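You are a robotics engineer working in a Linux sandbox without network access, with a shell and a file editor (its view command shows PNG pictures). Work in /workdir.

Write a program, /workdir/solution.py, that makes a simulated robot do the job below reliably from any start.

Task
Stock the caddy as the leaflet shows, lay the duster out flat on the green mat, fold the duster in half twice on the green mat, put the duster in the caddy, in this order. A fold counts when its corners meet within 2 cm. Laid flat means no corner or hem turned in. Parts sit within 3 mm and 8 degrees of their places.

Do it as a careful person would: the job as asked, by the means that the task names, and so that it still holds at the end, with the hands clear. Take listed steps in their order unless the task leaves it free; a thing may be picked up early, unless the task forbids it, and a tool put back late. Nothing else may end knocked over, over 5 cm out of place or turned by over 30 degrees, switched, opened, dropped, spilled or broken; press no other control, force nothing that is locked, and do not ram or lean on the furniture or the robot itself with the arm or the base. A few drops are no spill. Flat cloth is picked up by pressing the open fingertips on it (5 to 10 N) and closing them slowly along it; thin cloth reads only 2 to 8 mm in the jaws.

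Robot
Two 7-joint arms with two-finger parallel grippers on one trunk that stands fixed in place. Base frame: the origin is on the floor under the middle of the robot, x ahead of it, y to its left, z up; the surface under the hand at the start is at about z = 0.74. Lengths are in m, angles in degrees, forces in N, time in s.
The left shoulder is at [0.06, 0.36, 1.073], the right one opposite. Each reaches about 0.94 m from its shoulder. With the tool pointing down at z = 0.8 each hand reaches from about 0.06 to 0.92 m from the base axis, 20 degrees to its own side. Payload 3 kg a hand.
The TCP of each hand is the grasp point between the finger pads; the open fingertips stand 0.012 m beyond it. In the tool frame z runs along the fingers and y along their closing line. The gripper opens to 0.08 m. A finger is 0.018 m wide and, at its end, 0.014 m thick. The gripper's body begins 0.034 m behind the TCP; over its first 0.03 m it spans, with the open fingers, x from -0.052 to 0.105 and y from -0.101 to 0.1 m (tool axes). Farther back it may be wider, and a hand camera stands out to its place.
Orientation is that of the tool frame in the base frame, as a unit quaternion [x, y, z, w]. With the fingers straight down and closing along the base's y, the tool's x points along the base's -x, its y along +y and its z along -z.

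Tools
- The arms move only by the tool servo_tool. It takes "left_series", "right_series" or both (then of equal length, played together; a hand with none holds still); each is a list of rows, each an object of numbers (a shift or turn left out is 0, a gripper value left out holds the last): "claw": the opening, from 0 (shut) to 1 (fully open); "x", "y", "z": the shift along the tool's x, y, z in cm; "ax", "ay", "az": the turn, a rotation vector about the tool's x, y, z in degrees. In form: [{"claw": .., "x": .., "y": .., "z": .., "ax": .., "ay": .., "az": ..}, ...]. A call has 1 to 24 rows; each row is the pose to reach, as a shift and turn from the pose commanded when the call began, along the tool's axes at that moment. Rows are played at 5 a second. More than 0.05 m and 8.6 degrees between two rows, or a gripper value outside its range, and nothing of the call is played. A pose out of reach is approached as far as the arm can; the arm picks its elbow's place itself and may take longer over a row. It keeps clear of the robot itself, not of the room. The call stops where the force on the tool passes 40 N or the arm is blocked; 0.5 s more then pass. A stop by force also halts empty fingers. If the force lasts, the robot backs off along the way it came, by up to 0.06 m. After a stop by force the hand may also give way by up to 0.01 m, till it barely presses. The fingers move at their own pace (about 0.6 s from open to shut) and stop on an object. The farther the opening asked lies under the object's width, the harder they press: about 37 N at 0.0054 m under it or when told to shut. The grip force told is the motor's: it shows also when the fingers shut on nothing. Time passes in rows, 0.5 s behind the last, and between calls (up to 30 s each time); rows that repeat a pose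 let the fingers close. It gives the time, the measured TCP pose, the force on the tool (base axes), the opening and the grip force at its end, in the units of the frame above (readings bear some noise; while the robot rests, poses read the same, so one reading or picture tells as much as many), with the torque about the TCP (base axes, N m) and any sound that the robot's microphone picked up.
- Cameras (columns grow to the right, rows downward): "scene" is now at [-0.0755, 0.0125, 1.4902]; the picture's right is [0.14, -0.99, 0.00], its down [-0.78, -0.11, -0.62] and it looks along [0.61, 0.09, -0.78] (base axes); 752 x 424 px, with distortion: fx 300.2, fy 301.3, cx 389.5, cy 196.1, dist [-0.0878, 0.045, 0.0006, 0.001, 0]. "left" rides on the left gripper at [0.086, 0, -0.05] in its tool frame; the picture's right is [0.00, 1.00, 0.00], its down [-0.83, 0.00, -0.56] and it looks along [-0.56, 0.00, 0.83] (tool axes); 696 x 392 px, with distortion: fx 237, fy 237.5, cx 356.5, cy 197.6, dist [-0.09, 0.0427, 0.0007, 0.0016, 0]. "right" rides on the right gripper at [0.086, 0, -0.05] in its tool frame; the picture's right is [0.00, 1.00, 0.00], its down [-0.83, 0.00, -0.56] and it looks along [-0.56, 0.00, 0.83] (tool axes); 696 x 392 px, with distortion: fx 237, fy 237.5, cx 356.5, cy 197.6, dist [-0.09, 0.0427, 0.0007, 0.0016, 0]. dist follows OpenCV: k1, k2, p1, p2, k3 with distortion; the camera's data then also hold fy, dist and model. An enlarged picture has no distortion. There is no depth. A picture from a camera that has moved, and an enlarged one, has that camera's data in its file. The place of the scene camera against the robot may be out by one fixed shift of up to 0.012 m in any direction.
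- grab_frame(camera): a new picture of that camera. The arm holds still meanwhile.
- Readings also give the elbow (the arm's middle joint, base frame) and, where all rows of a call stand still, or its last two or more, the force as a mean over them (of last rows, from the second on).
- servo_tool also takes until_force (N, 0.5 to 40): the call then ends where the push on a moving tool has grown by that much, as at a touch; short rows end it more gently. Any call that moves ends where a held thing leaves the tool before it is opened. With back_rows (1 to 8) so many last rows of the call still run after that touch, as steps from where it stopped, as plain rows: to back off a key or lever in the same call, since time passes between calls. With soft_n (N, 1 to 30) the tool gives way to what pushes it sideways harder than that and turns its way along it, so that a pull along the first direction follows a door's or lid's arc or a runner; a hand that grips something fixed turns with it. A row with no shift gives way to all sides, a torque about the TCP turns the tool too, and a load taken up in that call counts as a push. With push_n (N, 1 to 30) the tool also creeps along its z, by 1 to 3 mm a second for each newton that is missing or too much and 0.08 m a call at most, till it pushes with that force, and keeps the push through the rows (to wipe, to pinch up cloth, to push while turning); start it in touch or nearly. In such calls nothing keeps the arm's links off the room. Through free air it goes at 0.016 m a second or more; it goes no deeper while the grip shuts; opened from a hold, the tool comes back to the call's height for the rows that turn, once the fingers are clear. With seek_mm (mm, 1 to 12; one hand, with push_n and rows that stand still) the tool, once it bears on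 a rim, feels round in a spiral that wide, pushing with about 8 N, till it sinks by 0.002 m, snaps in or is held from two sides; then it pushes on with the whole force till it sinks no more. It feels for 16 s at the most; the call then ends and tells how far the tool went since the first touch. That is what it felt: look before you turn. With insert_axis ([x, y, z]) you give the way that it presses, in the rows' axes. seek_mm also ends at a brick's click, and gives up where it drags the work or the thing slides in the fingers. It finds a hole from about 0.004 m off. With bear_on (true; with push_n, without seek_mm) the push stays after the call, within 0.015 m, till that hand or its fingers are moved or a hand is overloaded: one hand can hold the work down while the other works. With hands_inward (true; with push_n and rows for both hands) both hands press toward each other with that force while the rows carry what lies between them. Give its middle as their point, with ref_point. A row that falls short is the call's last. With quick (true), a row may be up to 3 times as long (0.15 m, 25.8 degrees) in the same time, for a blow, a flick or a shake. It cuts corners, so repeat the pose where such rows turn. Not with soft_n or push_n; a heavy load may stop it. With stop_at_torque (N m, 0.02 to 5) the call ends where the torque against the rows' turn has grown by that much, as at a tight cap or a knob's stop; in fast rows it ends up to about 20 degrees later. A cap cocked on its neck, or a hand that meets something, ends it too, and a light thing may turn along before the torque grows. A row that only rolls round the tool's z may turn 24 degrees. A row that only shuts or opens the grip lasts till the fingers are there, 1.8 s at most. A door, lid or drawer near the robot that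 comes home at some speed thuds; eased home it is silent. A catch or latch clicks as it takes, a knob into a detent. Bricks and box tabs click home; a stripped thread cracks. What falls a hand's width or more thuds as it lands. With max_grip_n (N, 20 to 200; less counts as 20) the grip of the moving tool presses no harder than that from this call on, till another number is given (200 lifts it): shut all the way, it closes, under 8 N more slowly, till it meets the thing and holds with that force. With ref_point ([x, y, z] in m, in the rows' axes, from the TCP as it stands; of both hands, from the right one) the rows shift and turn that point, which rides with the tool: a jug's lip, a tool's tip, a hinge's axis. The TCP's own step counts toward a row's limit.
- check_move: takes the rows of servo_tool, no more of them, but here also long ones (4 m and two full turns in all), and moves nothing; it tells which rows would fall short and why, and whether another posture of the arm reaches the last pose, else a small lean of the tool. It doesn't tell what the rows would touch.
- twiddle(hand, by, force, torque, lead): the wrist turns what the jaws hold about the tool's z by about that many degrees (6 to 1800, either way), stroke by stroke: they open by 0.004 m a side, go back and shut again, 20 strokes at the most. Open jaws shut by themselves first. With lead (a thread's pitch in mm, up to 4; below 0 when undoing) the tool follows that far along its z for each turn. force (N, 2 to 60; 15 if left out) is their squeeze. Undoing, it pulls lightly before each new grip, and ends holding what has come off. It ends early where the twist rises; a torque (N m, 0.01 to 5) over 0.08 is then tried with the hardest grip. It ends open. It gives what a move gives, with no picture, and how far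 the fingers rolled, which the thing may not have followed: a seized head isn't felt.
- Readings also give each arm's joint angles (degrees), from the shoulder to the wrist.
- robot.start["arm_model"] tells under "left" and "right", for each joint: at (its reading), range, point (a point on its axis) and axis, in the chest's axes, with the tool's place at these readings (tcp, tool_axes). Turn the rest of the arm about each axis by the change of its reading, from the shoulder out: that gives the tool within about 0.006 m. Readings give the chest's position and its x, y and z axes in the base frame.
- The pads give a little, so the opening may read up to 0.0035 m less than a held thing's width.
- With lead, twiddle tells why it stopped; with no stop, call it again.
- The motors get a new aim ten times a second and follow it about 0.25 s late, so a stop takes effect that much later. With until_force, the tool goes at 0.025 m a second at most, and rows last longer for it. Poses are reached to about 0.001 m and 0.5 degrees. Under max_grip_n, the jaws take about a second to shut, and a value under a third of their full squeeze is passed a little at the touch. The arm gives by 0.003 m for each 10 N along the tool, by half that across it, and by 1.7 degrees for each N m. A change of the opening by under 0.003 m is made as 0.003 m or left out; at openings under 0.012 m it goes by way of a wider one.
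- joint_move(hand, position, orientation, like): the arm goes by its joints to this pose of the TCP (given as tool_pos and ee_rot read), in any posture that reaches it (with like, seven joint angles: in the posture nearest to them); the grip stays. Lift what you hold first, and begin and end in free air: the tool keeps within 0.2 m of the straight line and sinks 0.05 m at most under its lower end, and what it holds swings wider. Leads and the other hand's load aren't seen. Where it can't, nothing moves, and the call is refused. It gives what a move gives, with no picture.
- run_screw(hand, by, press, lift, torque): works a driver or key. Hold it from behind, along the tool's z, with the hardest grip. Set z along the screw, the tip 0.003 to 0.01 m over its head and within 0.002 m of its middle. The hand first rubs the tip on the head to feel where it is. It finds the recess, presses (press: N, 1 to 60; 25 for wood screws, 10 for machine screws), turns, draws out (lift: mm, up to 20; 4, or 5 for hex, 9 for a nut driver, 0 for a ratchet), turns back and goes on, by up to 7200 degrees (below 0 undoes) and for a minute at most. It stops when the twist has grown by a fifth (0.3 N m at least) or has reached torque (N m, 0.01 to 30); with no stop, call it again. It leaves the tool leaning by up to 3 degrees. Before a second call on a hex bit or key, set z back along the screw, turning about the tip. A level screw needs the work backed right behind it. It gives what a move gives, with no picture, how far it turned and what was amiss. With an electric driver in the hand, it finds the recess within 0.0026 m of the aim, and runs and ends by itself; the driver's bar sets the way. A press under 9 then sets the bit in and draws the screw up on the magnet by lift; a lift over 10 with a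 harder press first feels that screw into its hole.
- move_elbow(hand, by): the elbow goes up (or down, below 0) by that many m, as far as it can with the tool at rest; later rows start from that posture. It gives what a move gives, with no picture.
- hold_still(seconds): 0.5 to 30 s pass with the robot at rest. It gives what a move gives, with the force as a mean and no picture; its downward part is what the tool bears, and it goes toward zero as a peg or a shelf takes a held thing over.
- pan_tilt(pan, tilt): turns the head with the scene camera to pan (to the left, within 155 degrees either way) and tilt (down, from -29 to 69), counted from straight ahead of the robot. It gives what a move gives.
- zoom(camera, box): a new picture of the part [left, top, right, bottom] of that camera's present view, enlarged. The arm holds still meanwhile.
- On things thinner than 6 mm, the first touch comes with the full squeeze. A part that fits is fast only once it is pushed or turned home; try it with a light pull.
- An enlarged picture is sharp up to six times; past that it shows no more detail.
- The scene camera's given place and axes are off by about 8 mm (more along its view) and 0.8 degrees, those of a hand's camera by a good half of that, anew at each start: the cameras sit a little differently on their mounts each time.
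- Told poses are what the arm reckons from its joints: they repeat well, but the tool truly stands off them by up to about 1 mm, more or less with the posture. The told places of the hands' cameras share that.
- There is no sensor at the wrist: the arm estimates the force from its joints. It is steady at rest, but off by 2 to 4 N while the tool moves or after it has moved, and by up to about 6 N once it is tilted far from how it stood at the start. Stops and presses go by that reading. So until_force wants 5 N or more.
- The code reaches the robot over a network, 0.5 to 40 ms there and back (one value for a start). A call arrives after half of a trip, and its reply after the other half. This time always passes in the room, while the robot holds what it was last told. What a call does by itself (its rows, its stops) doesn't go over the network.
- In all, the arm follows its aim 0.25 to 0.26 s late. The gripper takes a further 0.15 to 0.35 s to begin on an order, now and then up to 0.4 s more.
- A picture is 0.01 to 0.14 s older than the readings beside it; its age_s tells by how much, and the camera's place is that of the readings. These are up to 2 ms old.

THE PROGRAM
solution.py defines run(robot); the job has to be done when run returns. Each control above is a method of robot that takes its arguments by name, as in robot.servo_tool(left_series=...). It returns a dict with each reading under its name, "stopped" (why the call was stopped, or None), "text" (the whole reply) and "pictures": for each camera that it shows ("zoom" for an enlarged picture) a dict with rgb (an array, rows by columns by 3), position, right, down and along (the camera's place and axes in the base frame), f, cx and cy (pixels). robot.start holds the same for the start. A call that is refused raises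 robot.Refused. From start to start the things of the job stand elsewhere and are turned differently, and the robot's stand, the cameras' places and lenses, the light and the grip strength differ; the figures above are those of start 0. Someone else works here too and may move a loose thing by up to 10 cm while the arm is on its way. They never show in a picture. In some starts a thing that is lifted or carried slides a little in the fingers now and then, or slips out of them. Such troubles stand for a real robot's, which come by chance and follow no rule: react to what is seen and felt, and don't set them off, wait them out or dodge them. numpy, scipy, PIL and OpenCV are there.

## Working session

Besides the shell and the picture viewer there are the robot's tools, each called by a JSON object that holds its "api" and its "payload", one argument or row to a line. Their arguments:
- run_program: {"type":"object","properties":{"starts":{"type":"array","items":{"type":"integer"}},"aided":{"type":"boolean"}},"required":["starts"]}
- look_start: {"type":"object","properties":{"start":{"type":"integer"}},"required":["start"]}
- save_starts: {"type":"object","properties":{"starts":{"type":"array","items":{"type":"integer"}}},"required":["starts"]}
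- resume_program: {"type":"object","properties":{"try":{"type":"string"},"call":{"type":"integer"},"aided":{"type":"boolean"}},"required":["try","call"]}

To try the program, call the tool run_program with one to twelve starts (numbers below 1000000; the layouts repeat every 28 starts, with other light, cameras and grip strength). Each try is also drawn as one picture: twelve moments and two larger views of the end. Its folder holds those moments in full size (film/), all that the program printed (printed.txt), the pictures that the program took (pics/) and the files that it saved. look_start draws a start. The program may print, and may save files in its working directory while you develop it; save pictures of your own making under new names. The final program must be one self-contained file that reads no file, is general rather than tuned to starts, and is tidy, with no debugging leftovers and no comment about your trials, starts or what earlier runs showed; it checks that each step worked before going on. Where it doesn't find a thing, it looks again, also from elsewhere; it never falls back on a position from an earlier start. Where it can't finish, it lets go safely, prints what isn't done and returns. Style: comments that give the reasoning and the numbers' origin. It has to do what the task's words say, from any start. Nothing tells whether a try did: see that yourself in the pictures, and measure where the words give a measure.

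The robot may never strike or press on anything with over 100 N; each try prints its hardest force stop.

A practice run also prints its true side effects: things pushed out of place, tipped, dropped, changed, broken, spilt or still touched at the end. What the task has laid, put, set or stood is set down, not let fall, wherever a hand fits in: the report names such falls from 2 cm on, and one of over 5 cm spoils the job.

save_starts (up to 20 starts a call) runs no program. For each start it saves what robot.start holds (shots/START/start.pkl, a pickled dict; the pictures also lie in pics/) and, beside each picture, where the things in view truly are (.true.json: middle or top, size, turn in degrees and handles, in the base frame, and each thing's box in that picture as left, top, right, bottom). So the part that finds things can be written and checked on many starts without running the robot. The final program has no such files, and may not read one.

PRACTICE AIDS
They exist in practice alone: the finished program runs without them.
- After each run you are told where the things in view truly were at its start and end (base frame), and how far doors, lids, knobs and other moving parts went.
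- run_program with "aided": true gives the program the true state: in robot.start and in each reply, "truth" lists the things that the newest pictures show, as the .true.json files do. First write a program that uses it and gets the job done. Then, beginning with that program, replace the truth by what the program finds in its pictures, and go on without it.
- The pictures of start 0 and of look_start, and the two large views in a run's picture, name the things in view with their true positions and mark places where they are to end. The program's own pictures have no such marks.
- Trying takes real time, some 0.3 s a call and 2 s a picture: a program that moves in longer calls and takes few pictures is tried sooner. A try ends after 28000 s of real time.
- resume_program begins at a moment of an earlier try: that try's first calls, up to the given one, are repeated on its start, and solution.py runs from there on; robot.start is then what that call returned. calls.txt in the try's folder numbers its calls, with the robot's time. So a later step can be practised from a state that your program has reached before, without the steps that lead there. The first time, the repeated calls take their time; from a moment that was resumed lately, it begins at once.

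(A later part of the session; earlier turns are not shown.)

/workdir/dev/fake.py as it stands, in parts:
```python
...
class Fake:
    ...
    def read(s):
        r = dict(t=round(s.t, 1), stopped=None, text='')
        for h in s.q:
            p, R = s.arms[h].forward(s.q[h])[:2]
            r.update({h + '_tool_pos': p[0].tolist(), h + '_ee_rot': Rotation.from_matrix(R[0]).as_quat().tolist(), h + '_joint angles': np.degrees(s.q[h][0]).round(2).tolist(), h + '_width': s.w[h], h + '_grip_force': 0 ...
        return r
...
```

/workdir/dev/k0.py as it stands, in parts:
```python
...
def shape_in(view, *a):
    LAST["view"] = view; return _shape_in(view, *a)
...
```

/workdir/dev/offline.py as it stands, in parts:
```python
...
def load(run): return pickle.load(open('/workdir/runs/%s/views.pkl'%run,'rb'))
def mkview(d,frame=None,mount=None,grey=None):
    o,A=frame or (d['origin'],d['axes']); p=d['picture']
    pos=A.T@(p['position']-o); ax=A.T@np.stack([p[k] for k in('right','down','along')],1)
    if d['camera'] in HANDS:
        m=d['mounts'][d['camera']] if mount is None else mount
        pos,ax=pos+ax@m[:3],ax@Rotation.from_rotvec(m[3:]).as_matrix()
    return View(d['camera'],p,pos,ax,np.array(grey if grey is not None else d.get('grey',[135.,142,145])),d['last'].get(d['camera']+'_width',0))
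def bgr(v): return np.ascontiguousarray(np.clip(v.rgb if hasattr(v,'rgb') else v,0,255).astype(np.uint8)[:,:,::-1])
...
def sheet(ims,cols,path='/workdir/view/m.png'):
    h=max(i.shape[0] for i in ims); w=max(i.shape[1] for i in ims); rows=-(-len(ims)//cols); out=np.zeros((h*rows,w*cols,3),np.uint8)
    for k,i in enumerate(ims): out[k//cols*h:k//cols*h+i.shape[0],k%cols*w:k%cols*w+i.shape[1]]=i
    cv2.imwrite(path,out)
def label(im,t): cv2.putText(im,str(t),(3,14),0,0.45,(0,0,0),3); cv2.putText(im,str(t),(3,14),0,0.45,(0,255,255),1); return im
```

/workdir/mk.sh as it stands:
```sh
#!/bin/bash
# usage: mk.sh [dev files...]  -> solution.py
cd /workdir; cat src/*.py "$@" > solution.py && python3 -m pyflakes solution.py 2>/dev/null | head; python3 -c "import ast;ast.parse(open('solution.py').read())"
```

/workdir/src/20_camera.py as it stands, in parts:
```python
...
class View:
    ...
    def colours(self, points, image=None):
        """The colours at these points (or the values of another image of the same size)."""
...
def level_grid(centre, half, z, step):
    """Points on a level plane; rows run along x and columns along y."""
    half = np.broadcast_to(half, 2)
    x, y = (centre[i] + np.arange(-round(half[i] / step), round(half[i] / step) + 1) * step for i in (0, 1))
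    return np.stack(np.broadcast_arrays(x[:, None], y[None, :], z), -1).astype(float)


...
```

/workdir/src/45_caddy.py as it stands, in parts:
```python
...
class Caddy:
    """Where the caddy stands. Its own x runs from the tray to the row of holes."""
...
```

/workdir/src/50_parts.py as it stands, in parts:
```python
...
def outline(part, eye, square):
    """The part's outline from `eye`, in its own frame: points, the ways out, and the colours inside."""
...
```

{"api": "run_program", "payload": {
  "starts": [0,8,2,14,7,19,4,1],
  "aided": true
}}

```text
start 0: the program ran to its end; ended at 375 s after 160 calls; force stops 3, the hardest at 40 N; side effects: none; picture: runs/027_start0/film.png
truly, at the start (base frame, m): graphite tube middle [0.495, 0.454, 0.767], turned -4.0 degrees; brass slide middle [0.368, 0.49, 0.77], turned 4.0 degrees; fret oil bottle middle [0.646, 0.491, 0.777], turned -171.0 degrees; string wax stick middle [0.29, 0.421, 0.774], turned -73.0 degrees; guitar polish bottle middle [0.616, 0.416, 0.785], turned 46.0 degrees; soundhole humidifier middle [0.541, 0.492, 0.777], turned 73.0 degrees; duster middle [0.69, -0.06, 0.756], its own corners [[0.599, -0.012, 0.75], [0.599, -0.071, 0.744], [0.789, -0.057, 0.741], [0.726, 0.032, 0.745]], 31% lying open; green mat top [0.437, 0.017, 0.742], turned 90.0 degrees; caddy top [0.422, 0.323, 0.746], turned 90.0 degrees; burnt valve middle [0.585, -0.322, 0.829], turned -90.0 degrees; thumb nut middle [0.585, -0.36, 0.886], turned -90.0 degrees; retainer bar middle [0.585, -0.36, 0.874], turned -90.0 degrees; pickup cover middle [0.417, 0.668, 0.751], turned -90.0 degrees; amplifier chassis middle [0.62, -0.36, 0.815], turned -90.0 degrees; burnt valve middle [0.585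, -0.398, 0.829], turned -90.0 degrees; black coil middle [0.389, 0.968, 0.746], turned -90.0 degrees
truly, at the end (base frame, m): graphite tube middle [0.495, 0.454, 0.767], turned -4.0 degrees; brass slide middle [0.368, 0.49, 0.77], turned 4.0 degrees; fret oil bottle middle [0.646, 0.491, 0.777], turned -171.0 degrees; string wax stick middle [0.29, 0.421, 0.774], turned -73.0 degrees; guitar polish bottle middle [0.616, 0.416, 0.785], turned 46.0 degrees; soundhole humidifier middle [0.541, 0.492, 0.777], turned 73.0 degrees; duster middle [0.414, 0.032, 0.75], its own corners [[0.447, -0.025, 0.753], [0.563, 0.007, 0.756], [0.481, -0.006, 0.753], [0.259, 0.058, 0.763]], 43% lying open; green mat top [0.437, 0.017, 0.742], turned 90.0 degrees; caddy top [0.422, 0.323, 0.746], turned 90.0 degrees; pickup cover middle [0.417, 0.668, 0.751], turned -90.0 degrees; burnt valve middle [0.585, -0.322, 0.829], turned -90.0 degrees; thumb nut middle [0.585, -0.36, 0.886], turned -90.0 degrees; retainer bar middle [0.585, -0.36, 0.874], turned -90.0 degrees

start 8: the program ran to its end; ended at 339 s after 154 calls; force stops 1, the hardest at 40 N; side effects: none; picture: runs/027_start8/film.png
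truly, at the start (base frame, m): graphite tube middle [0.351, 0.453, 0.767], turned 12.0 degrees; brass slide middle [0.376, 0.491, 0.77], turned -85.0 degrees; fret oil bottle middle [0.456, 0.49, 0.777], turned -96.0 degrees; string wax stick middle [0.606, 0.347, 0.774], turned 132.0 degrees; guitar polish bottle middle [0.315, 0.508, 0.785], turned 4.0 degrees; soundhole humidifier middle [0.547, 0.494, 0.777], turned 149.0 degrees; duster middle [0.753, -0.038, 0.756], its own corners [[0.696, 0.028, 0.741], [0.669, -0.048, 0.744], [0.854, -0.053, 0.741], [0.805, 0.043, 0.748]], 29% lying open; green mat top [0.437, 0.017, 0.742], turned 90.0 degrees; caddy top [0.422, 0.323, 0.746], turned 90.0 degrees; pickup cover middle [0.417, 0.668, 0.751], turned -90.0 degrees; burnt valve middle [0.585, -0.322, 0.829], turned -90.0 degrees; thumb nut middle [0.585, -0.36, 0.886], turned -90.0 degrees; retainer bar middle [0.585, -0.36, 0.874], turned -90.0 degrees; black coil middle [0.389, 0.968, 0.746], turned -90.0 degrees; pole piece middle [0.547, 0.743, 0.76], turned -90.0 degrees; pole piece middle [0.547, 0.71, 0.76], turned -90.0 degrees
truly, at the end (base frame, m): graphite tube middle [0.351, 0.453, 0.767], turned 12.0 degrees; brass slide middle [0.376, 0.491, 0.77], turned -85.0 degrees; fret oil bottle middle [0.456, 0.49, 0.777], turned -96.0 degrees; string wax stick middle [0.606, 0.347, 0.774], turned 132.0 degrees; guitar polish bottle middle [0.315, 0.508, 0.785], turned 4.0 degrees; soundhole humidifier middle [0.547, 0.494, 0.777], turned 149.0 degrees; duster middle [0.418, 0.059, 0.747], its own corners [[0.277, 0.126, 0.748], [0.375, -0.021, 0.753], [0.599, 0.054, 0.753], [0.383, -0.051, 0.754]], 49% lying open; green mat top [0.437, 0.017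, 0.742], turned 90.0 degrees; caddy top [0.422, 0.323, 0.746], turned 90.0 degrees; pickup cover middle [0.417, 0.668, 0.751], turned -90.0 degrees; burnt valve middle [0.585, -0.322, 0.829], turned -90.0 degrees; thumb nut middle [0.585, -0.36, 0.886], turned -90.0 degrees; retainer bar middle [0.585, -0.36, 0.874], turned -90.0 degrees

start 2: the program ran to its end; ended at 406 s after 157 calls; force stops 0; side effects: none; picture: runs/027_start2/film.png
truly, at the start (base frame, m): graphite tube middle [0.292, 0.54, 0.767], turned -44.0 degrees; brass slide middle [0.341, 0.575, 0.77], turned 46.0 degrees; fret oil bottle middle [0.555, 0.57, 0.777], turned -100.0 degrees; string wax stick middle [0.615, 0.42, 0.774], turned 86.0 degrees; guitar polish bottle middle [0.491, 0.599, 0.785], turned -91.0 degrees; soundhole humidifier middle [0.656, 0.535, 0.777], turned -101.0 degrees; duster middle [0.748, 0.074, 0.76], its own corners [[0.673, 0.127, 0.741], [0.677, 0.07, 0.744], [0.845, 0.007, 0.741], [0.813, 0.14, 0.743]], 29% lying open; green mat top [0.437, 0.117, 0.742], turned 90.0 degrees; caddy top [0.422, 0.423, 0.746], turned 90.0 degrees; caddy middle [0.447, 0.423, 0.755], turned -90.0 degrees; pickup cover middle [0.417, 0.768, 0.751], turned -90.0 degrees; pole piece middle [0.547, 0.744, 0.76], turned -90.0 degrees; pole piece middle [0.597, 0.744, 0.76], turned -90.0 degrees; pole piece middle [0.547, 0.777, 0.76], turned -90.0 degrees; burnt valve middle [0.585, -0.222, 0.829], turned -90.0 degrees; thumb nut middle [0.585, -0.26, 0.886], turned -90.0 degrees
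truly, at the end (base frame, m): graphite tube middle [0.292, 0.54, 0.767], turned -44.0 degrees; brass slide middle [0.341, 0.575, 0.77], turned 46.0 degrees; fret oil bottle middle [0.555, 0.57, 0.777], turned -100.0 degrees; string wax stick middle [0.615, 0.42, 0.774], turned 86.0 degrees; guitar polish bottle middle [0.491, 0.599, 0.785], turned -91.0 degrees; soundhole humidifier middle [0.656, 0.535, 0.777], turned -101.0 degrees; duster middle [0.488, 0.07, 0.754], its own corners [[0.52, 0.086, 0.743], [0.489, 0.071, 0.753], [0.327, 0.044, 0.758], [0.539, 0.093, 0.756]], 28% lying open; green mat top [0.437, 0.117, 0.742], turned 90.0 degrees; caddy top [0.422, 0.423, 0.746], turned 90.0 degrees; burnt valve middle [0.585, -0.222, 0.829], turned -90.0 degrees; thumb nut middle [0.585, -0.26, 0.886], turned -90.0 degrees; small pickup ring middle [0.487, -0.75, 0.757], turned 0.0 degrees; retainer bar middle [0.585, -0.26, 0.874], turned -90.0 degrees

start 14: the program ran to its end; ended at 378 s after 166 calls; force stops 0; side effects: none; picture: runs/027_start14/film.png
truly, at the start (base frame, m): graphite tube middle [0.66, 0.592, 0.767], turned -173.0 degrees; brass slide middle [0.458, 0.623, 0.77], turned -165.0 degrees; fret oil bottle middle [0.521, 0.616, 0.777], turned 9.0 degrees; string wax stick middle [0.66, 0.635, 0.774], turned -116.0 degrees; guitar polish bottle middle [0.664, 0.446, 0.785], turned -166.0 degrees; soundhole humidifier middle [0.707, 0.603, 0.777], turned 29.0 degrees; duster middle [0.775, 0.093, 0.754], its own corners [[0.725, 0.155, 0.741], [0.673, 0.104, 0.752], [0.881, 0.059, 0.741], [0.804, 0.184, 0.742]], 36% lying open; green mat top [0.487, 0.167, 0.742], turned 90.0 degrees; caddy top [0.472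, 0.473, 0.746], turned 90.0 degrees; thumb nut middle [0.635, -0.21, 0.886], turned -90.0 degrees; burnt valve middle [0.635, -0.172, 0.829], turned -90.0 degrees; retainer bar middle [0.635, -0.21, 0.874], turned -90.0 degrees; burnt valve middle [0.635, -0.248, 0.829], turned -90.0 degrees; pickup cover middle [0.467, 0.818, 0.751], turned -90.0 degrees; amplifier chassis middle [0.67, -0.21, 0.815], turned -90.0 degrees
truly, at the end (base frame, m): graphite tube middle [0.66, 0.592, 0.767], turned -173.0 degrees; brass slide middle [0.458, 0.623, 0.77], turned -165.0 degrees; fret oil bottle middle [0.521, 0.616, 0.777], turned 9.0 degrees; string wax stick middle [0.66, 0.635, 0.774], turned -116.0 degrees; guitar polish bottle middle [0.664, 0.446, 0.785], turned -166.0 degrees; soundhole humidifier middle [0.707, 0.603, 0.777], turned 29.0 degrees; duster middle [0.496, 0.148, 0.753], its own corners [[0.543, 0.153, 0.744], [0.33, 0.163, 0.756], [0.555, 0.162, 0.761], [0.649, 0.121, 0.752]], 45% lying open; green mat top [0.487, 0.167, 0.742], turned 90.0 degrees; caddy top [0.472, 0.473, 0.746], turned 90.0 degrees; thumb nut middle [0.635, -0.21, 0.886], turned -90.0 degrees; burnt valve middle [0.635, -0.172, 0.829], turned -90.0 degrees; retainer bar middle [0.635, -0.21, 0.874], turned -90.0 degrees; pickup cover middle [0.467, 0.818, 0.751], turned -90.0 degrees

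start 7: the program ran to its end; ended at 256 s after 119 calls; force stops 0; side effects: none; picture: runs/027_start7/film.png
truly, at the start (base frame, m): graphite tube middle [0.416, 0.451, 0.767], turned 87.0 degrees; brass slide middle [0.343, 0.46, 0.77], turned 114.0 degrees; fret oil bottle middle [0.488, 0.495, 0.777], turned -86.0 degrees; string wax stick middle [0.54, 0.474, 0.774], turned 119.0 degrees; guitar polish bottle middle [0.399, 0.494, 0.785], turned -89.0 degrees; soundhole humidifier middle [0.616, 0.476, 0.777], turned -87.0 degrees; duster middle [0.778, -0.019, 0.756], its own corners [[0.716, 0.052, 0.743], [0.693, -0.016, 0.745], [0.875, -0.045, 0.741], [0.8, 0.076, 0.742]], 33% lying open; green mat top [0.487, 0.017, 0.742], turned 90.0 degrees; caddy top [0.472, 0.323, 0.746], turned 90.0 degrees; pickup cover middle [0.467, 0.668, 0.751], turned -90.0 degrees; pole piece middle [0.597, 0.644, 0.76], turned -90.0 degrees; pole piece middle [0.597, 0.677, 0.76], turned -90.0 degrees; caddy middle [0.497, 0.323, 0.755], turned -90.0 degrees; pole piece middle [0.647, 0.644, 0.76], turned -90.0 degrees; pole piece middle [0.597, 0.71, 0.76], turned -90.0 degrees; pole piece middle [0.647, 0.677, 0.76], turned -90.0 degrees
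truly, at the end (base frame, m): graphite tube middle [0.416, 0.451, 0.767], turned 87.0 degrees; brass slide middle [0.343, 0.46, 0.77], turned 114.0 degrees; fret oil bottle middle [0.488, 0.495, 0.777], turned -86.0 degrees; string wax stick middle [0.54, 0.474, 0.774], turned 119.0 degrees; guitar polish bottle middle [0.399, 0.494, 0.785], turned -89.0 degrees; soundhole humidifier middle [0.616, 0.476, 0.777], turned -87.0 degrees; duster middle [0.356, 0.069, 0.744], its own corners [[0.495, 0.037, 0.743], [0.405, -0.046, 0.743], [0.281, 0.137, 0.696], [0.33, 0.137, 0.748]], 31% lying open; green mat top [0.487, 0.017, 0.742], turned 90.0 degrees; caddy top [0.472, 0.323, 0.746], turned 90.0 degrees; pole piece middle [0.647, 0.644, 0.76], turned -90.0 degrees; pole piece middle [0.647, 0.677, 0.76], turned -90.0 degrees; pole piece middle [0.597, 0.644, 0.76], turned -90.0 degrees; pole piece middle [0.647, 0.71, 0.76], turned -90.0 degrees; pole piece middle [0.597, 0.677, 0.76], turned -90.0 degrees; pole piece middle [0.597, 0.71, 0.76], turned -90.0 degrees; pole piece middle [0.647, 0.743, 0.76], turned -90.0 degrees
the duster can't be found

start 19: the program ran to its end; ended at 390 s after 164 calls; force stops 3, the hardest at 40 N; side effects: none; picture: runs/027_start19/film.png
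truly, at the start (base frame, m): graphite tube middle [0.336, 0.491, 0.767], turned 106.0 degrees; brass slide middle [0.295, 0.487, 0.77], turned -102.0 degrees; fret oil bottle middle [0.402, 0.472, 0.777], turned -80.0 degrees; string wax stick middle [0.291, 0.407, 0.774], turned 44.0 degrees; guitar polish bottle middle [0.559, 0.482, 0.785], turned -117.0 degrees; soundhole humidifier middle [0.456, 0.477, 0.777], turned -139.0 degrees; duster middle [0.705, -0.035, 0.756], its own corners [[0.654, 0.038, 0.741], [0.603, -0.033, 0.747], [0.806, -0.081, 0.741], [0.785, 0.028, 0.742]], 30% lying open; green mat top [0.437, 0.017, 0.742], turned 90.0 degrees; caddy top [0.422, 0.323, 0.746], turned 90.0 degrees; caddy middle [0.447, 0.323, 0.755], turned -90.0 degrees; thumb nut middle [0.585, -0.36, 0.886], turned -90.0 degrees; burnt valve middle [0.585, -0.322, 0.829], turned -90.0 degrees; retainer bar middle [0.585, -0.36, 0.874], turned -90.0 degrees; leaflet middle [0.737, 0.294, 0.873], turned -85.0 degrees; pickup cover middle [0.417, 0.668, 0.751], turned -90.0 degrees; pole piece middle [0.547, 0.644, 0.76], turned -90.0 degrees
truly, at the end (base frame, m): graphite tube middle [0.336, 0.491, 0.767], turned 106.0 degrees; brass slide middle [0.295, 0.487, 0.77], turned -102.0 degrees; fret oil bottle middle [0.402, 0.472, 0.777], turned -80.0 degrees; string wax stick middle [0.291, 0.407, 0.774], turned 44.0 degrees; guitar polish bottle middle [0.559, 0.482, 0.785], turned -117.0 degrees; soundhole humidifier middle [0.456, 0.477, 0.777], turned -139.0 degrees; duster middle [0.411, 0.049, 0.744], its own corners [[0.303, -0.075, 0.749], [0.538, -0.074, 0.743], [0.533, 0.178, 0.743], [0.286, 0.159, 0.762]], 93% lying open; green mat top [0.437,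 0.017, 0.742], turned 90.0 degrees; caddy top [0.422, 0.323, 0.746], turned 90.0 degrees; scrap tray middle [0.487, -0.635, 0.756], turned -90.0 degrees; small pickup ring middle [0.487, -0.85, 0.757], turned 0.0 degrees

start 4: the program crashed; ended at 210 s after 92 calls; force stops 0; side effects: none; picture: runs/027_start4/film.png
truly, at the start (base frame, m): graphite tube middle [0.631, 0.032, 0.767], turned -47.0 degrees; brass slide middle [0.606, -0.001, 0.77], turned -146.0 degrees; fret oil bottle middle [0.832, -0.066, 0.777], turned 44.0 degrees; string wax stick middle [0.717, 0.066, 0.774], turned -88.0 degrees; guitar polish bottle middle [0.793, 0.003, 0.785], turned 98.0 degrees; soundhole humidifier middle [0.817, -0.27, 0.777], turned 14.0 degrees; duster middle [0.606, -0.615, 0.755], its own corners [[0.597, -0.523, 0.741], [0.53, -0.555, 0.751], [0.644, -0.711, 0.741], [0.686, -0.566, 0.743]], 35% lying open; green mat top [0.462, -0.368, 0.742], turned 45.0 degrees; caddy top [0.668, -0.141, 0.746], turned 45.0 degrees; caddy middle [0.686, -0.158, 0.755], turned -135.0 degrees; pickup cover middle [0.909, 0.107, 0.751], turned -135.0 degrees; burnt valve middle [0.327, -0.712, 0.829], turned -135.0 degrees; thumb nut middle [0.301, -0.739, 0.886], turned -135.0 degrees; retainer bar middle [0.3, -0.739, 0.874], turned -135.0 degrees; pole piece middle [0.984, -0.002, 0.76], turned -135.0 degrees; pole piece middle [1.007, 0.021, 0.76], turned -135.0 degrees
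truly, at the end (base frame, m): graphite tube middle [0.631, 0.032, 0.767], turned -47.0 degrees; brass slide middle [0.606, -0.001, 0.77], turned -146.0 degrees; fret oil bottle middle [0.832, -0.066, 0.777], turned 44.0 degrees; guitar polish bottle middle [0.793, 0.003, 0.785], turned 98.0 degrees; soundhole humidifier middle [0.817, -0.27, 0.777], turned 14.0 degrees; duster middle [0.416, -0.389, 0.752], its own corners [[0.434, -0.418, 0.742], [0.514, -0.501, 0.748], [0.47, -0.258, 0.743], [0.293, -0.361, 0.751]], 49% lying open; green mat top [0.462, -0.368, 0.742], turned 45.0 degrees; caddy top [0.668, -0.141, 0.746], turned 45.0 degrees; amplifier chassis middle [0.325, -0.764, 0.815], turned -135.0 degrees; caddy middle [0.686, -0.158, 0.755], turned -135.0 degrees; leaflet middle [0.922, -0.416, 0.873], turned -136.0 degrees
Traceback (most recent call last):
  File "solution.py", line 1881, in run
    d.spread()
    ~~~~~~~~^^
  File "solution.py", line 1702, in spread
    if length(b - a) > 0.28 and self.lay(tip_grips(a, b), "triangle"):
                                ~~~~~~~~^^^^^^^^^^^^^^^^^^^^^^^^^^^^^
  File "solution.py", line 1683, in lay
    self.look(place[1])
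    ~~~~~~~~~^^^^^^^^^^
  File "solution.py", line 1823, in look
    rig = self.rig; rig.tag = "top"; s = _look(self, expected); rig.tag = ""
                                         ~~~~~^^^^^^^^^^^^^^^^
  File "solution.py", line 1527, in look
    self.shape = find_duster(self.rig, self.stocking.caddy, expected)
                 ~~~~~~~~~~~^^^^^^^^^^^^^^^^^^^^^^^^^^^^^^^^^^^^^^^^^
  File "solution.py", line 1455, in find_duster
    view = look_from(rig, HANDS, at(places.pop(0), 0), 0.42, opening=FULL_OPENING)
  File "solution.py", line 542, in look_from
    rig.park(other(hand))
    ~~~~~~~~^^^^^^^^^^^^^
  File "solution.py", line 515, in park
    self.glide({hand: self.route(hand, goal, posture, opening=self.opening(hand))[0]}, 0.22)
    ~~~~~~~~~~^^^^^^^^^^^^^^^^^^^^^^^^^^^^^^^^^^^^^^^^^^^^^^^^^^^^^^^^^^^^^^^^^^^^^^^^^^^^^^
  File "solution.py", line 458, in glide
    return self.play(tracks, **options)
           ~~~~~~~~~^^^^^^^^^^^^^^^^^^^
  File "solution.py", line 438, in play
    stopped = self.call("servo_tool", **series, **options)["stopped"]
              ~~~~~~~~~^^^^^^^^^^^^^^^^^^^^^^^^^^^^^^^^^^^
  File "solution.py", line 1771, in call
    r = _call(self, name, **k)
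  File "solution.py", line 350, in call
    reply = getattr(self.robot, name)(**arguments)
Refused: row 1 steps farther than a row can; nothing moved

start 1: the program crashed; ended at 315 s after 134 calls; force stops 0; side effects: none; picture: runs/027_start1/film.png
truly, at the start (base frame, m): graphite tube middle [0.34, 0.468, 0.767], turned 81.0 degrees; brass slide middle [0.287, 0.4, 0.77], turned -102.0 degrees; fret oil bottle middle [0.529, 0.477, 0.777], turned -50.0 degrees; string wax stick middle [0.43, 0.481, 0.774], turned 30.0 degrees; guitar polish bottle middle [0.617, 0.39, 0.785], turned 44.0 degrees; soundhole humidifier middle [0.582, 0.494, 0.777], turned -107.0 degrees; duster middle [0.75, -0.026, 0.756], its own corners [[0.706, 0.028, 0.741], [0.672, -0.032, 0.746], [0.851, -0.085, 0.741], [0.789, 0.06, 0.743]], 31% lying open; green mat top [0.437, 0.017, 0.742], turned 90.0 degrees; caddy top [0.422, 0.323, 0.746], turned 90.0 degrees; caddy middle [0.447, 0.323, 0.755], turned -90.0 degrees; pickup cover middle [0.417, 0.668, 0.751], turned -90.0 degrees; pole piece middle [0.547, 0.644, 0.76], turned -90.0 degrees; pole piece middle [0.547, 0.677, 0.76], turned -90.0 degrees; pole piece middle [0.597, 0.644, 0.76], turned -90.0 degrees; burnt valve middle [0.585, -0.322, 0.829], turned -90.0 degrees; pole piece middle [0.547, 0.71, 0.76], turned -90.0 degrees
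truly, at the end (base frame, m): graphite tube middle [0.34, 0.468, 0.767], turned 81.0 degrees; brass slide middle [0.287, 0.4, 0.77], turned -102.0 degrees; fret oil bottle middle [0.529, 0.477, 0.777], turned -50.0 degrees; string wax stick middle [0.43, 0.481, 0.774], turned 30.0 degrees; guitar polish bottle middle [0.617, 0.39, 0.785], turned 44.0 degrees; soundhole humidifier middle [0.582, 0.494, 0.777], turned -107.0 degrees; duster middle [0.479, 0.06, 0.751], its own corners [[0.373, 0.157, 0.781], [0.57, 0.094, 0.743], [0.546, -0.077, 0.748], [0.553, 0.056, 0.743]], 45% lying open; green mat top [0.437, 0.017, 0.742], turned 90.0 degrees; caddy top [0.422, 0.323, 0.746], turned 90.0 degrees; burnt valve middle [0.585, -0.322, 0.829], turned -90.0 degrees; caddy middle [0.447, 0.323, 0.755], turned -90.0 degrees; thumb nut middle [0.585, -0.36, 0.886], turned -90.0 degrees; retainer bar middle [0.585, -0.36, 0.874], turned -90.0 degrees; leaflet middle [0.786, 0.305, 0.873], turned -88.0 degrees; amplifier chassis middle [0.62, -0.36, 0.815], turned -90.0 degrees; burnt valve middle [0.585, -0.398, 0.829], turned -90.0 degrees
Traceback (most recent call last):
  File "solution.py", line 1881, in run
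    d.spread()
    ~~~~~~~~^^
  File "solution.py", line 1699, in spread
    if self.lay(grips, "square"):
       ~~~~~~~~^^^^^^^^^^^^^^^^^
  File "solution.py", line 1683, in lay
    self.look(place[1])
    ~~~~~~~~~^^^^^^^^^^
  File "solution.py", line 1823, in look
    rig = self.rig; rig.tag = "top"; s = _look(self, expected); rig.tag = ""
                                         ~~~~~^^^^^^^^^^^^^^^^
  File "solution.py", line 1527, in look
    self.shape = find_duster(self.rig, self.stocking.caddy, expected)
                 ~~~~~~~~~~~^^^^^^^^^^^^^^^^^^^^^^^^^^^^^^^^^^^^^^^^^
  File "solution.py", line 1455, in find_duster
    view = look_from(rig, HANDS, at(places.pop(0), 0), 0.42, opening=FULL_OPENING)
  File "solution.py", line 542, in look_from
    rig.park(other(hand))
    ~~~~~~~~^^^^^^^^^^^^^
  File "solution.py", line 515, in park
    self.glide({hand: self.route(hand, goal, posture, opening=self.opening(hand))[0]}, 0.22)
    ~~~~~~~~~~^^^^^^^^^^^^^^^^^^^^^^^^^^^^^^^^^^^^^^^^^^^^^^^^^^^^^^^^^^^^^^^^^^^^^^^^^^^^^^
  File "solution.py", line 458, in glide
    return self.play(tracks, **options)
           ~~~~~~~~~^^^^^^^^^^^^^^^^^^^
  File "solution.py", line 438, in play
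    stopped = self.call("servo_tool", **series, **options)["stopped"]
              ~~~~~~~~~^^^^^^^^^^^^^^^^^^^^^^^^^^^^^^^^^^^
  File "solution.py", line 1771, in call
    r = _call(self, name, **k)
  File "solution.py", line 350, in call
    reply = getattr(self.robot, name)(**arguments)
Refused: row 1 steps farther than a row can; nothing moved
```

```bash
cd /workdir && cat > dev/tiles.py <<'EOF'
import sys,glob,cv2,numpy as np
run=sys.argv[1]; rows=[]; W=int(sys.argv[2]); 
for n in sys.argv[3:]:
    ims=[cv2.resize(cv2.imread(f),(W,W),interpolation=cv2.INTER_AREA) for f in sorted(glob.glob('/workdir/runs/%s_start%s/t[0-9][0-9].jpg'%(run,n)))]
    if ims: cv2.putText(ims[0],n,(3,W-6),0,.7,(255,255,255),2)
    rows.append(ims)
c=min(max(map(len,rows)),2000//W); rows=[r[i:i+c] for r in rows for i in range(0,max(1,len(r)),c)]
out=np.zeros((W*len(rows),W*c,3),np.uint8)
for i,r in enumerate(rows):
    for j,im in enumerate(r): out[i*W:i*W+W,j*W:j*W+W]=im
cv2.imwrite('/workdir/view/m.png',out)
EOF
python3 dev/tiles.py 027 240 0 8 2 14 7 19 4 1; cut -c1-220 runs/027_start0/log.txt
```

```text
fine [0.4351 0.0164 0.74  ] 0.06992658153812885 [ 0.0034  0.0031 -0.0102 -0.0005  0.0053  0.0078]
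leaflet [0.3328 0.29   0.1232]
second [ 0.004   0.0024  0.0028 -0.0029  0.0053  0.0054]
  50.7 call 28 LOOK area 0.326 mid [276. -77.] sides [211. 147. 140.  71.] short [82.  8. 40. 23.] real 46
        truth open 0.31 top 0.061 [[164, -29, 10], [164, -88, 4], [354, -74, 1], [291, 15, 5]] gaps [59, 195, 190, 134, 163, 109]
        plan 1 span 0.000 strip cost 0.0 (195, array([0.01, 0.  ])) cpu 1.7
  88.8 call 38 take True [('left', [181.0, -93.0], 'tip', 3.5)]
        let go [('left', 3.5, [-135.0, -39.0, 18.0])]
 108.5 call 47 LOOK area 0.362 mid [-21. -19.] sides [228. 148. 197.  43.] short [36.  2. 31. 70.] real 151
        truth open 0.35 top 0.054 [[-105, 13, 5], [-142, -33, 3], [80, -42, 3], [47, 69, 7]] gaps [59, 192, 222, 162, 214, 114]
        plan 1 span 0.000 strip cost 0.0 (195, array([0.01, 0.  ])) cpu 0.7
 130.6 call 55 take True [('left', [52.0, 12.0], 'tip', 3.1)]
        let go [('left', 3.1, [-134.0, -38.0, 18.0])]
 150.2 call 65 LOOK area 0.374 mid [-61. -51.] sides [202. 112. 207.  78.] short [82. 30. 25.  5.] real 236
        truth open 0.36 top 0.041 [[2, 33, 18], [60, -59, 10], [-60, 3, 12], [-131, -9, 13]] gaps [109, 69, 135, 139, 197, 72]
        plan 1 span 0.000 strip cost 0.0 (180, array([0.01, 0.  ])) cpu 0.7
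 162.1 call 72 take True [('left', [39.0, -60.0], 'tip', 2.0)]
        let go [('left', 2.0, [-140.0, -0.0, 18.0])]
 182.1 call 82 LOOK area 0.502 mid [-39. -21.] sides [283. 142. 252.  56.] short [99. 32. 54. 21.] real 300
        truth open 0.48 top 0.030 [[7, -34, 9], [-200, 3, 30], [-19, 25, 3], [107, -59, 3]] gaps [211, 64, 184, 103, 314, 150]
        plan 2 span 0.284 triangle cost 0.0 (285, array([-0.01,  0.  ])) cpu 3.5
   call 96 servo_tool stopped: stopped in row 9 (left hand): the force on the tool passed its limit at 40  
        let go [('right', 3.1, [-197.0, -5.0, -34.0]), ('left', 1.7, [84.0, -57.0, 14.0])]
 235.0 call 100 take False [('right', [-196.0, -6.0], 'tip', 30.1), ('left', [84.0, -57.0], 'tip', 29.7)]
 245.8 call 105 LOOK area 0.462 mid [-51. -20.] sides [259. 145. 185.  68.] short [96. 32. 53. 18.] real 409
        truth open 0.46 top 0.025 [[-20, -33, 10], [-213, -2, -49], [-38, 25, 3], [81, -58, 3]] gaps [204, 61, 184, 104, 303, 144]
        plan 1 span 0.000 strip cost 0.0 (165, array([0.01, 0.  ])) cpu 0.8
 274.5 call 114 take True [('left', [61.0, -52.0], 'tip', 2.2)]
        let go [('left', 2.4, [-135.0, 40.0, 18.0])]
 294.5 call 124 LOOK area 0.443 mid [-7. 16.] sides [301. 104. 250.  14.] short [132.  63.  49.  15.] real 494
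        truth open 0.43 top 0.030 [[15, -41, 13], [133, -11, 7], [48, -21, 13], [-158, 48, 30]] gaps [122, 38, 85, 195, 297, 217]
        plan 2 span 0.269 triangle cost 0.2 (75, array([0.01, 0.  ])) cpu 2.3
   call 133 servo_tool stopped: stopped in row 6 (left hand): the force on the tool passed its limit at 40  
        let go [('left', 2.7, [-152.0, 49.0, 14.0]), ('right', 50.0, [110.0, -7.0, 18.0])]
 323.9 call 137 take False [('left', [-153.0, 48.0], 'tip', 29.7), ('right', [111.0, -7.0], 'tip', 30.0)]
 334.2 call 142 LOOK area 0.460 mid [-11.  17.] sides [311. 101. 265.  18.] short [125.  64.  46.  17.] real 542
        truth open 0.43 top 0.027 [[12, -41, 13], [128, -10, 16], [46, -22, 13], [-174, 49, 27]] gaps [120, 38, 83, 207, 307, 231]
        plan 2 span 0.280 triangle cost 0.0 (285, array([-0.01,  0.  ])) cpu 2.2
   call 151 servo_tool stopped: stopped in row 8 (right hand): the force on the tool passed its limit at 40 
        let go [('right', 2.5, [-164.0, 49.0, 14.0]), ('left', 49.7, [112.0, -6.0, 17.0])]
 364.4 call 155 take False [('right', [-163.0, 49.0], 'tip', 30.5), ('left', [111.0, -7.0], 'tip', 29.7)]
 374.9 call 160 LOOK area 0.455 mid [-10.  17.] sides [311. 100. 262.  14.] short [125.  65.  46.  21.] real 591
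        truth open 0.43 top 0.025 [[12, -41, 13], [128, -10, 16], [46, -22, 13], [-176, 42, 23]] gaps [120, 38, 83, 205, 308, 231]
real 591
```

View /workdir/view/m.png

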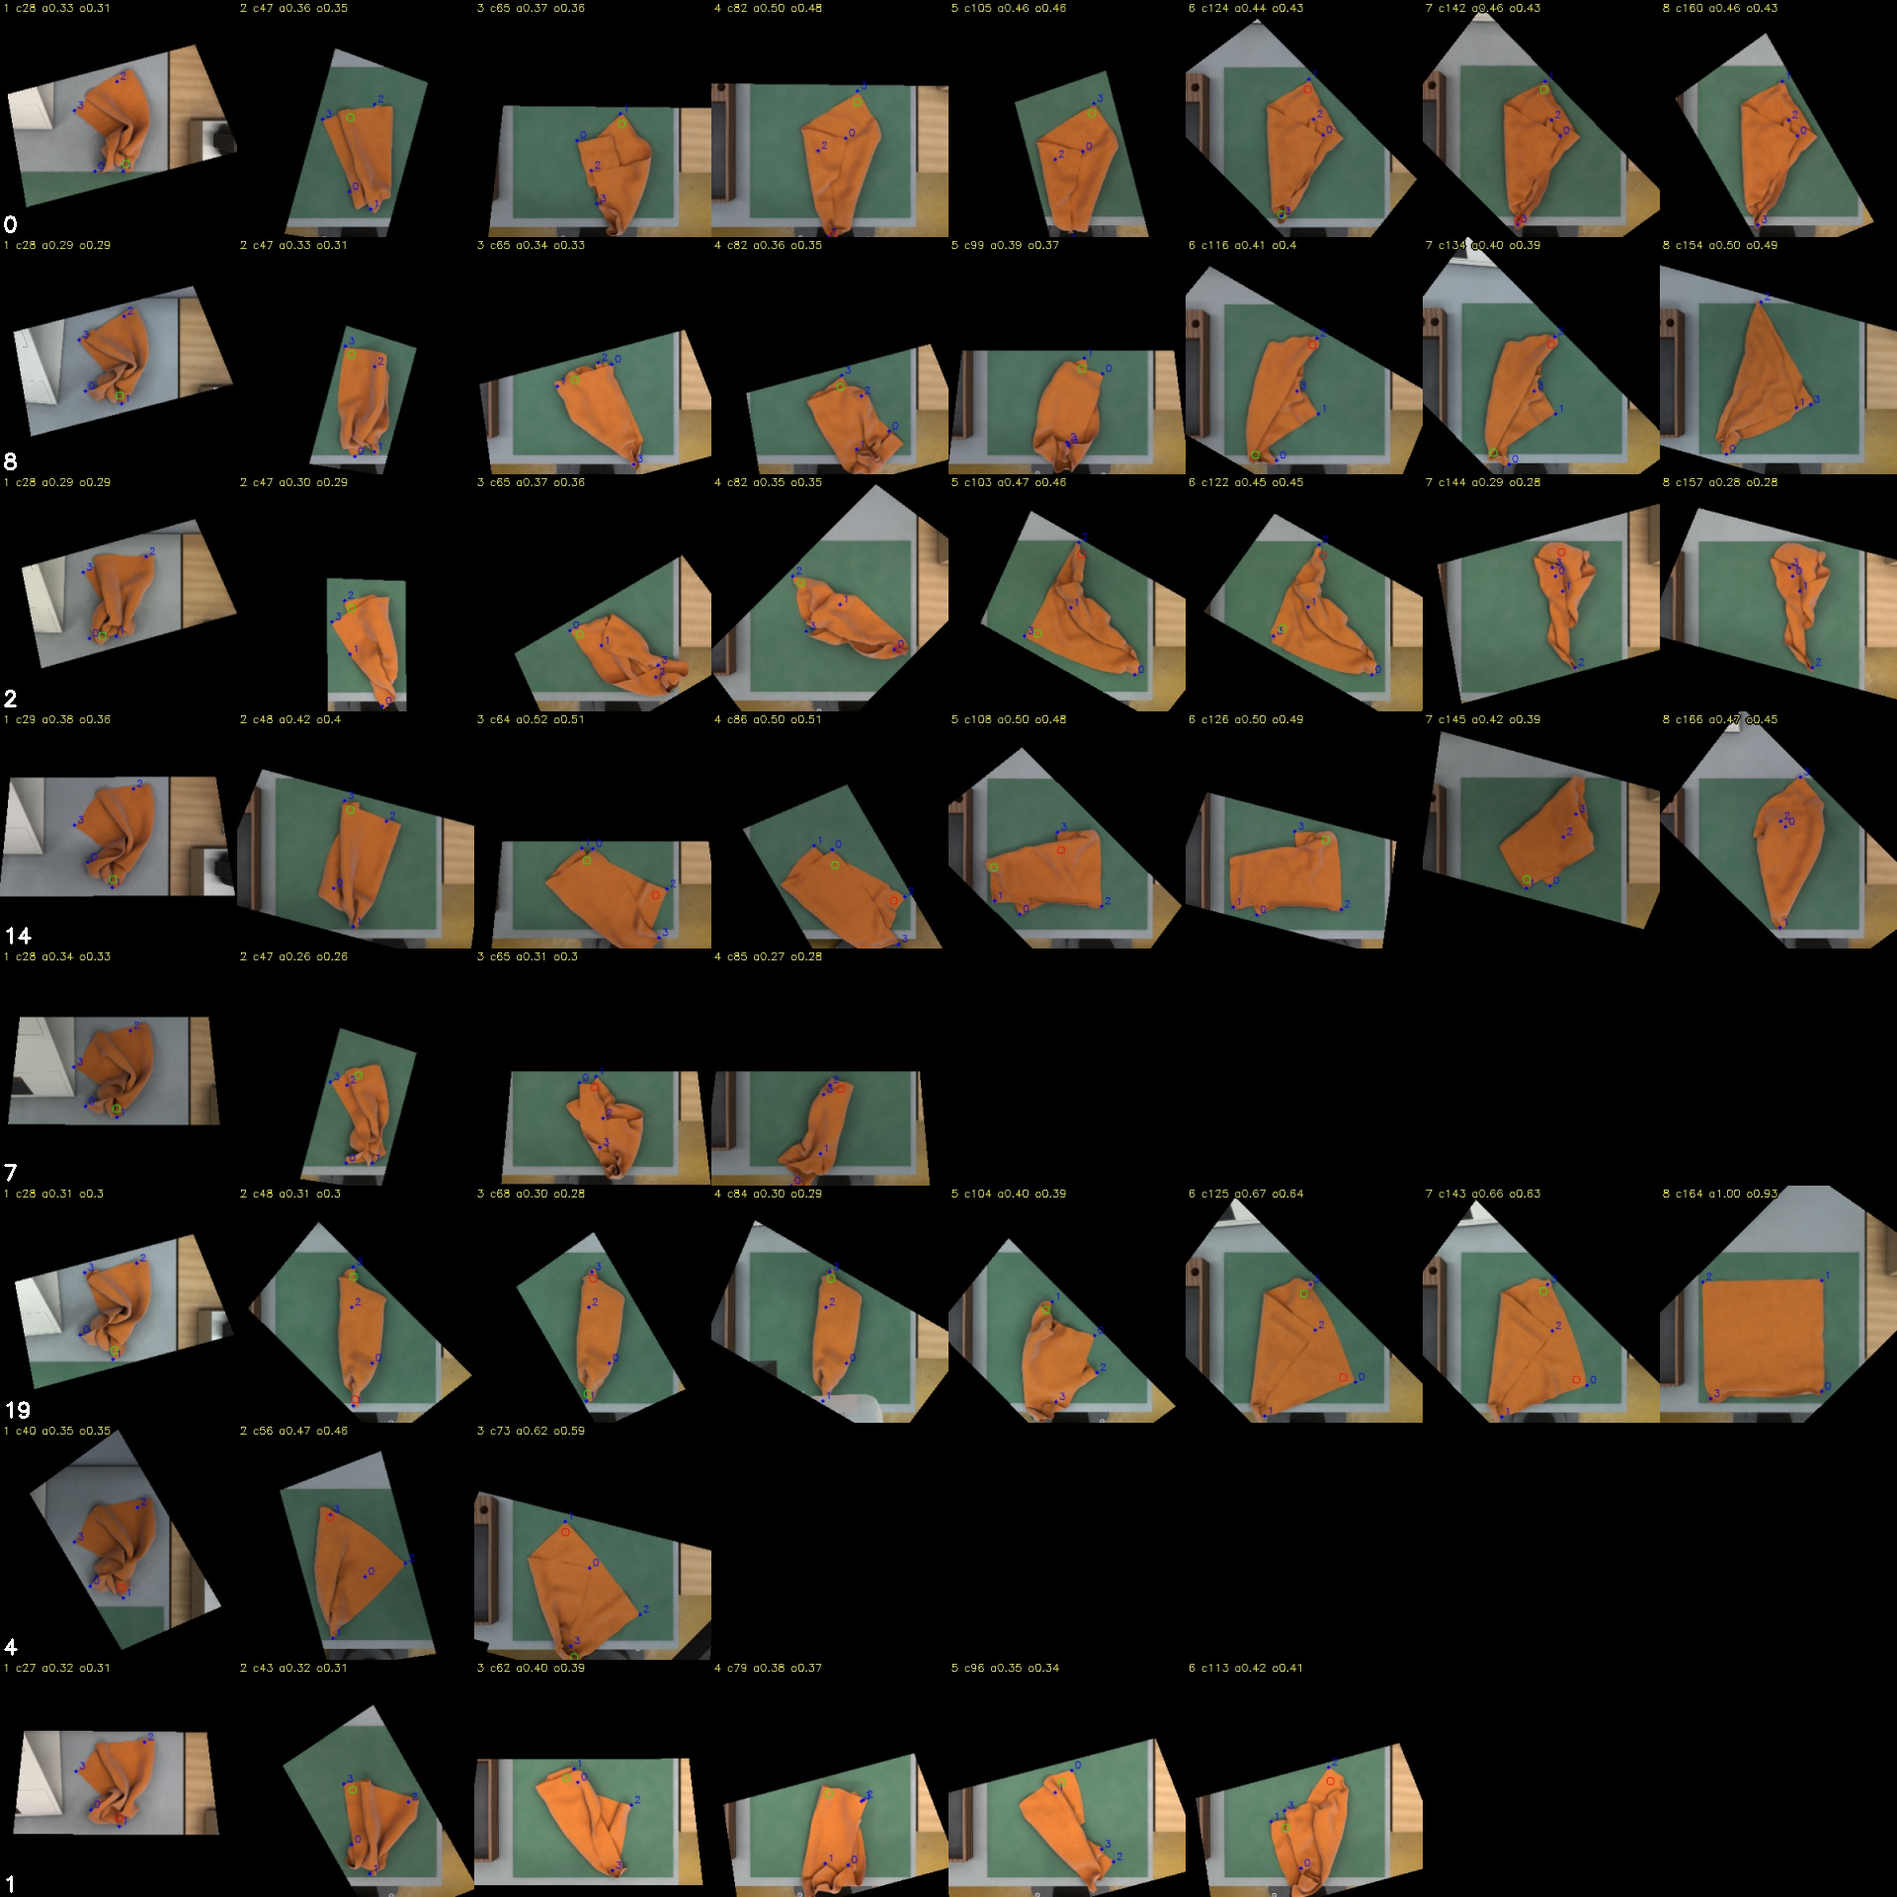

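```bash
cd /workdir && ./mk.sh && cat > dev/t25.py <<'EOF'
exec(open('/workdir/dev/offline.py').read())
ims=[]
for run,ks in (('027_start0',(0,1,3)),('027_start14',(1,2)),('027_start1',(2,))):
    V=[d for d in load(run) if d['tag']=='top' and 'dist' not in d['picture'] or d['tag']=='top' and not np.any(d['picture'].get('dist'))]
    print(run,len(V),[d['picture']['rgb'].shape for d in V], V[0]['picture']['f'])
    for k in ks: ims.append(bgr(mkview(V[k])))
sheet(ims,3)
EOF
python3 dev/t25.py
```

```text
027_start0 8 [(390, 696, 3), (390, 696, 3), (390, 696, 3), (390, 696, 3), (390, 696, 3), (390, 696, 3), (390, 696, 3), (390, 696, 3)] 652.3
027_start14 8 [(390, 696, 3), (390, 696, 3), (390, 696, 3), (390, 696, 3), (390, 696, 3), (390, 696, 3), (390, 696, 3), (390, 696, 3)] 592.3
027_start1 6 [(390, 696, 3), (390, 696, 3), (390, 696, 3), (390, 696, 3), (390, 696, 3), (390, 696, 3)] 674.2
```

View /workdir/view/m.png

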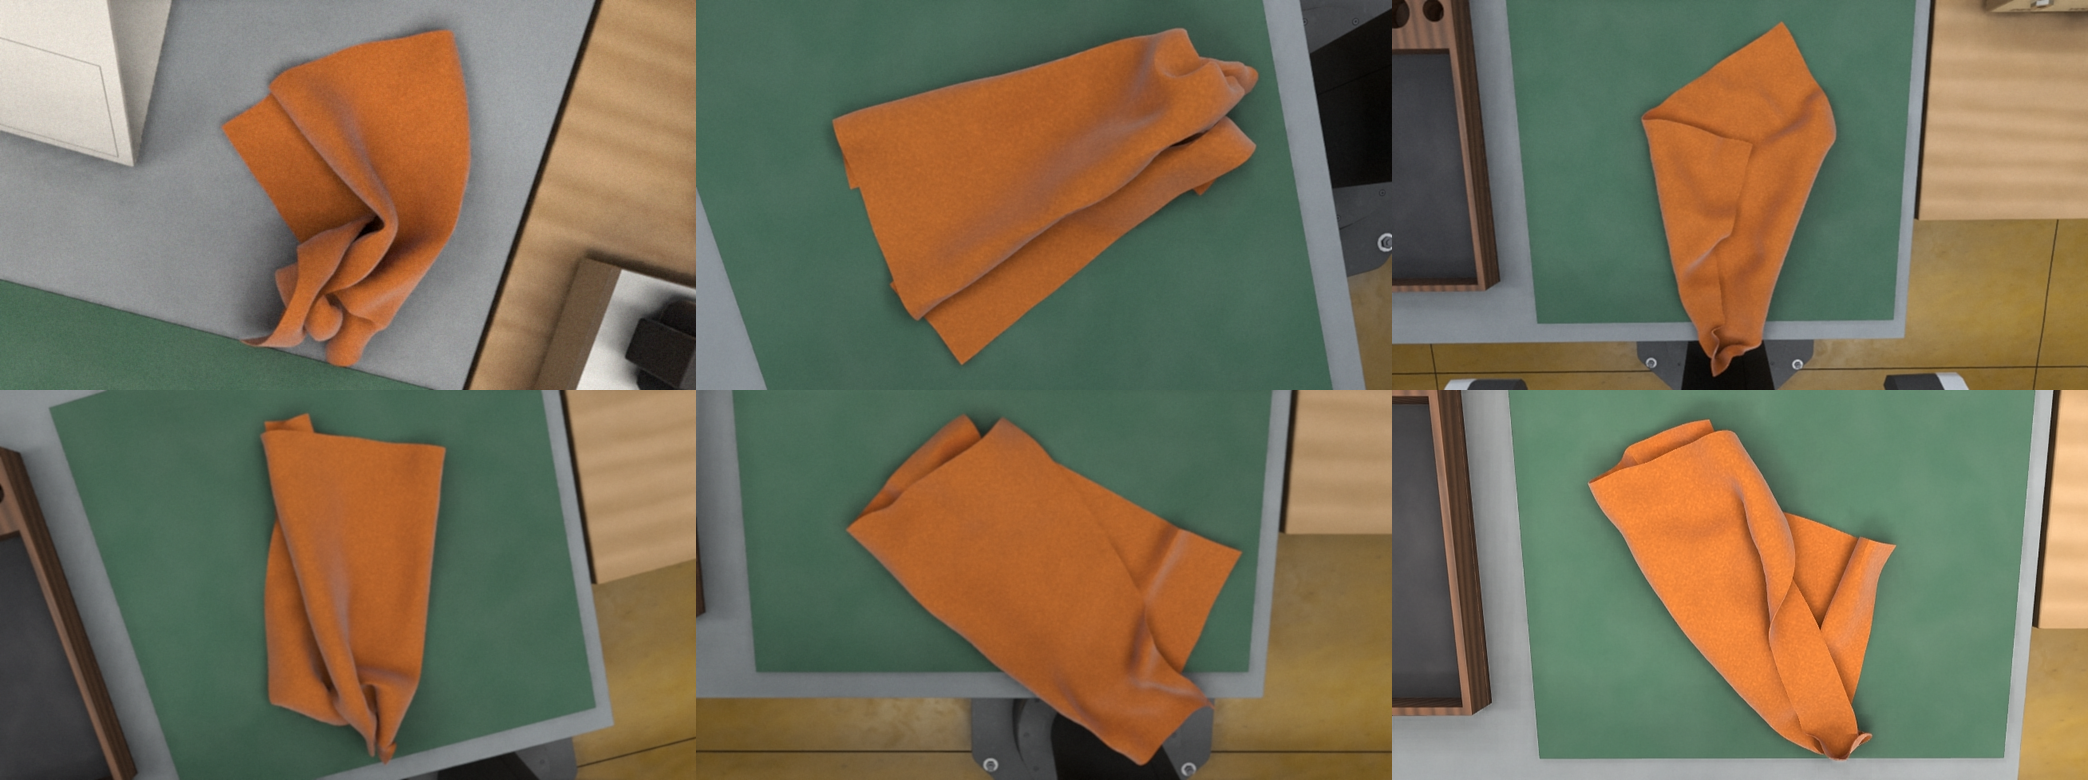

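```bash
cd /workdir && cat > dev/cl.py <<'EOF'
exec(open('/workdir/dev/offline.py').read())
import glob
CAD=Caddy([0.01,0.306],0)
def tops(run):
    out=[]
    for d in load(run):
        if d['tag']=='top' and not np.any(d['picture'].get('dist',0)):
            v=mkview(d); t=[t for t in d['truth'] or [] if t['name']=='duster']
            K=(np.array(t[0]['own_corners'])-d['origin'])@d['axes'] if t else None
            out.append((v,K))
    return out
def rect(v,c,half=0.18,step=0.001):
    rgb,seen=v.colours(level_grid(c,half,0.004,step)); return np.ascontiguousarray((rgb*seen[...,None]).astype(np.uint8)[::-1,::-1,::-1])
def px(p,c,half=0.18,step=0.001): return int(round((half-(p[1]-c[1]))/step)),int(round((half-(p[0]-c[0]))/step))
EOF
cat > dev/t26.py <<'EOF'
exec(open('/workdir/dev/cl.py').read())
ims=[]
for n in sys.argv[1:]:
  for k,(v,K) in enumerate(tops('027_start'+n)):
    if k in (4,6): continue
    s=shape_in(v,CAD,[0.1,0],[0.36,0.3],0.001); c=(s.outline.min(0)+s.outline.max(0))/2; im=rect(v,c,0.165)
    O=ndimage.gaussian_filter1d(s.outline,2,axis=0,mode='wrap'); t=np.roll(O,-4,0)-np.roll(O,4,0); t/=np.linalg.norm(t,axis=1,keepdims=True); N=np.c_[t[:,1],-t[:,0]]
    def sh(d): return v.colours(np.c_[O+d*N,np.full(len(O),.003)],v.shades)[0]
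    near=np.mean([sh(d) for d in (.003,.004,.005)],0); far=np.mean([sh(d) for d in (.018,.022,.026)],0)
    shadow=ndimage.gaussian_filter1d((far-near)[:,1],3,mode='wrap')
    for o,nn,a in list(zip(O,N,shadow))[::3]:
        cv2.line(im,px(o+nn*.008,c,.165),px(o+nn*(.008+np.clip(a,-.05,.4)*.06),c,.165),(255,255,255) if a>.07 else (0,255,0),1)
    for j,p in enumerate(K): cv2.circle(im,px(p,c,.165),2,(255,0,0),-1)
    ims.append(label(im,'%s %d'%(n,k+1)))
sheet(ims,6)
EOF
python3 dev/t26.py 0 8 14 19
```

```text
(no output)
```

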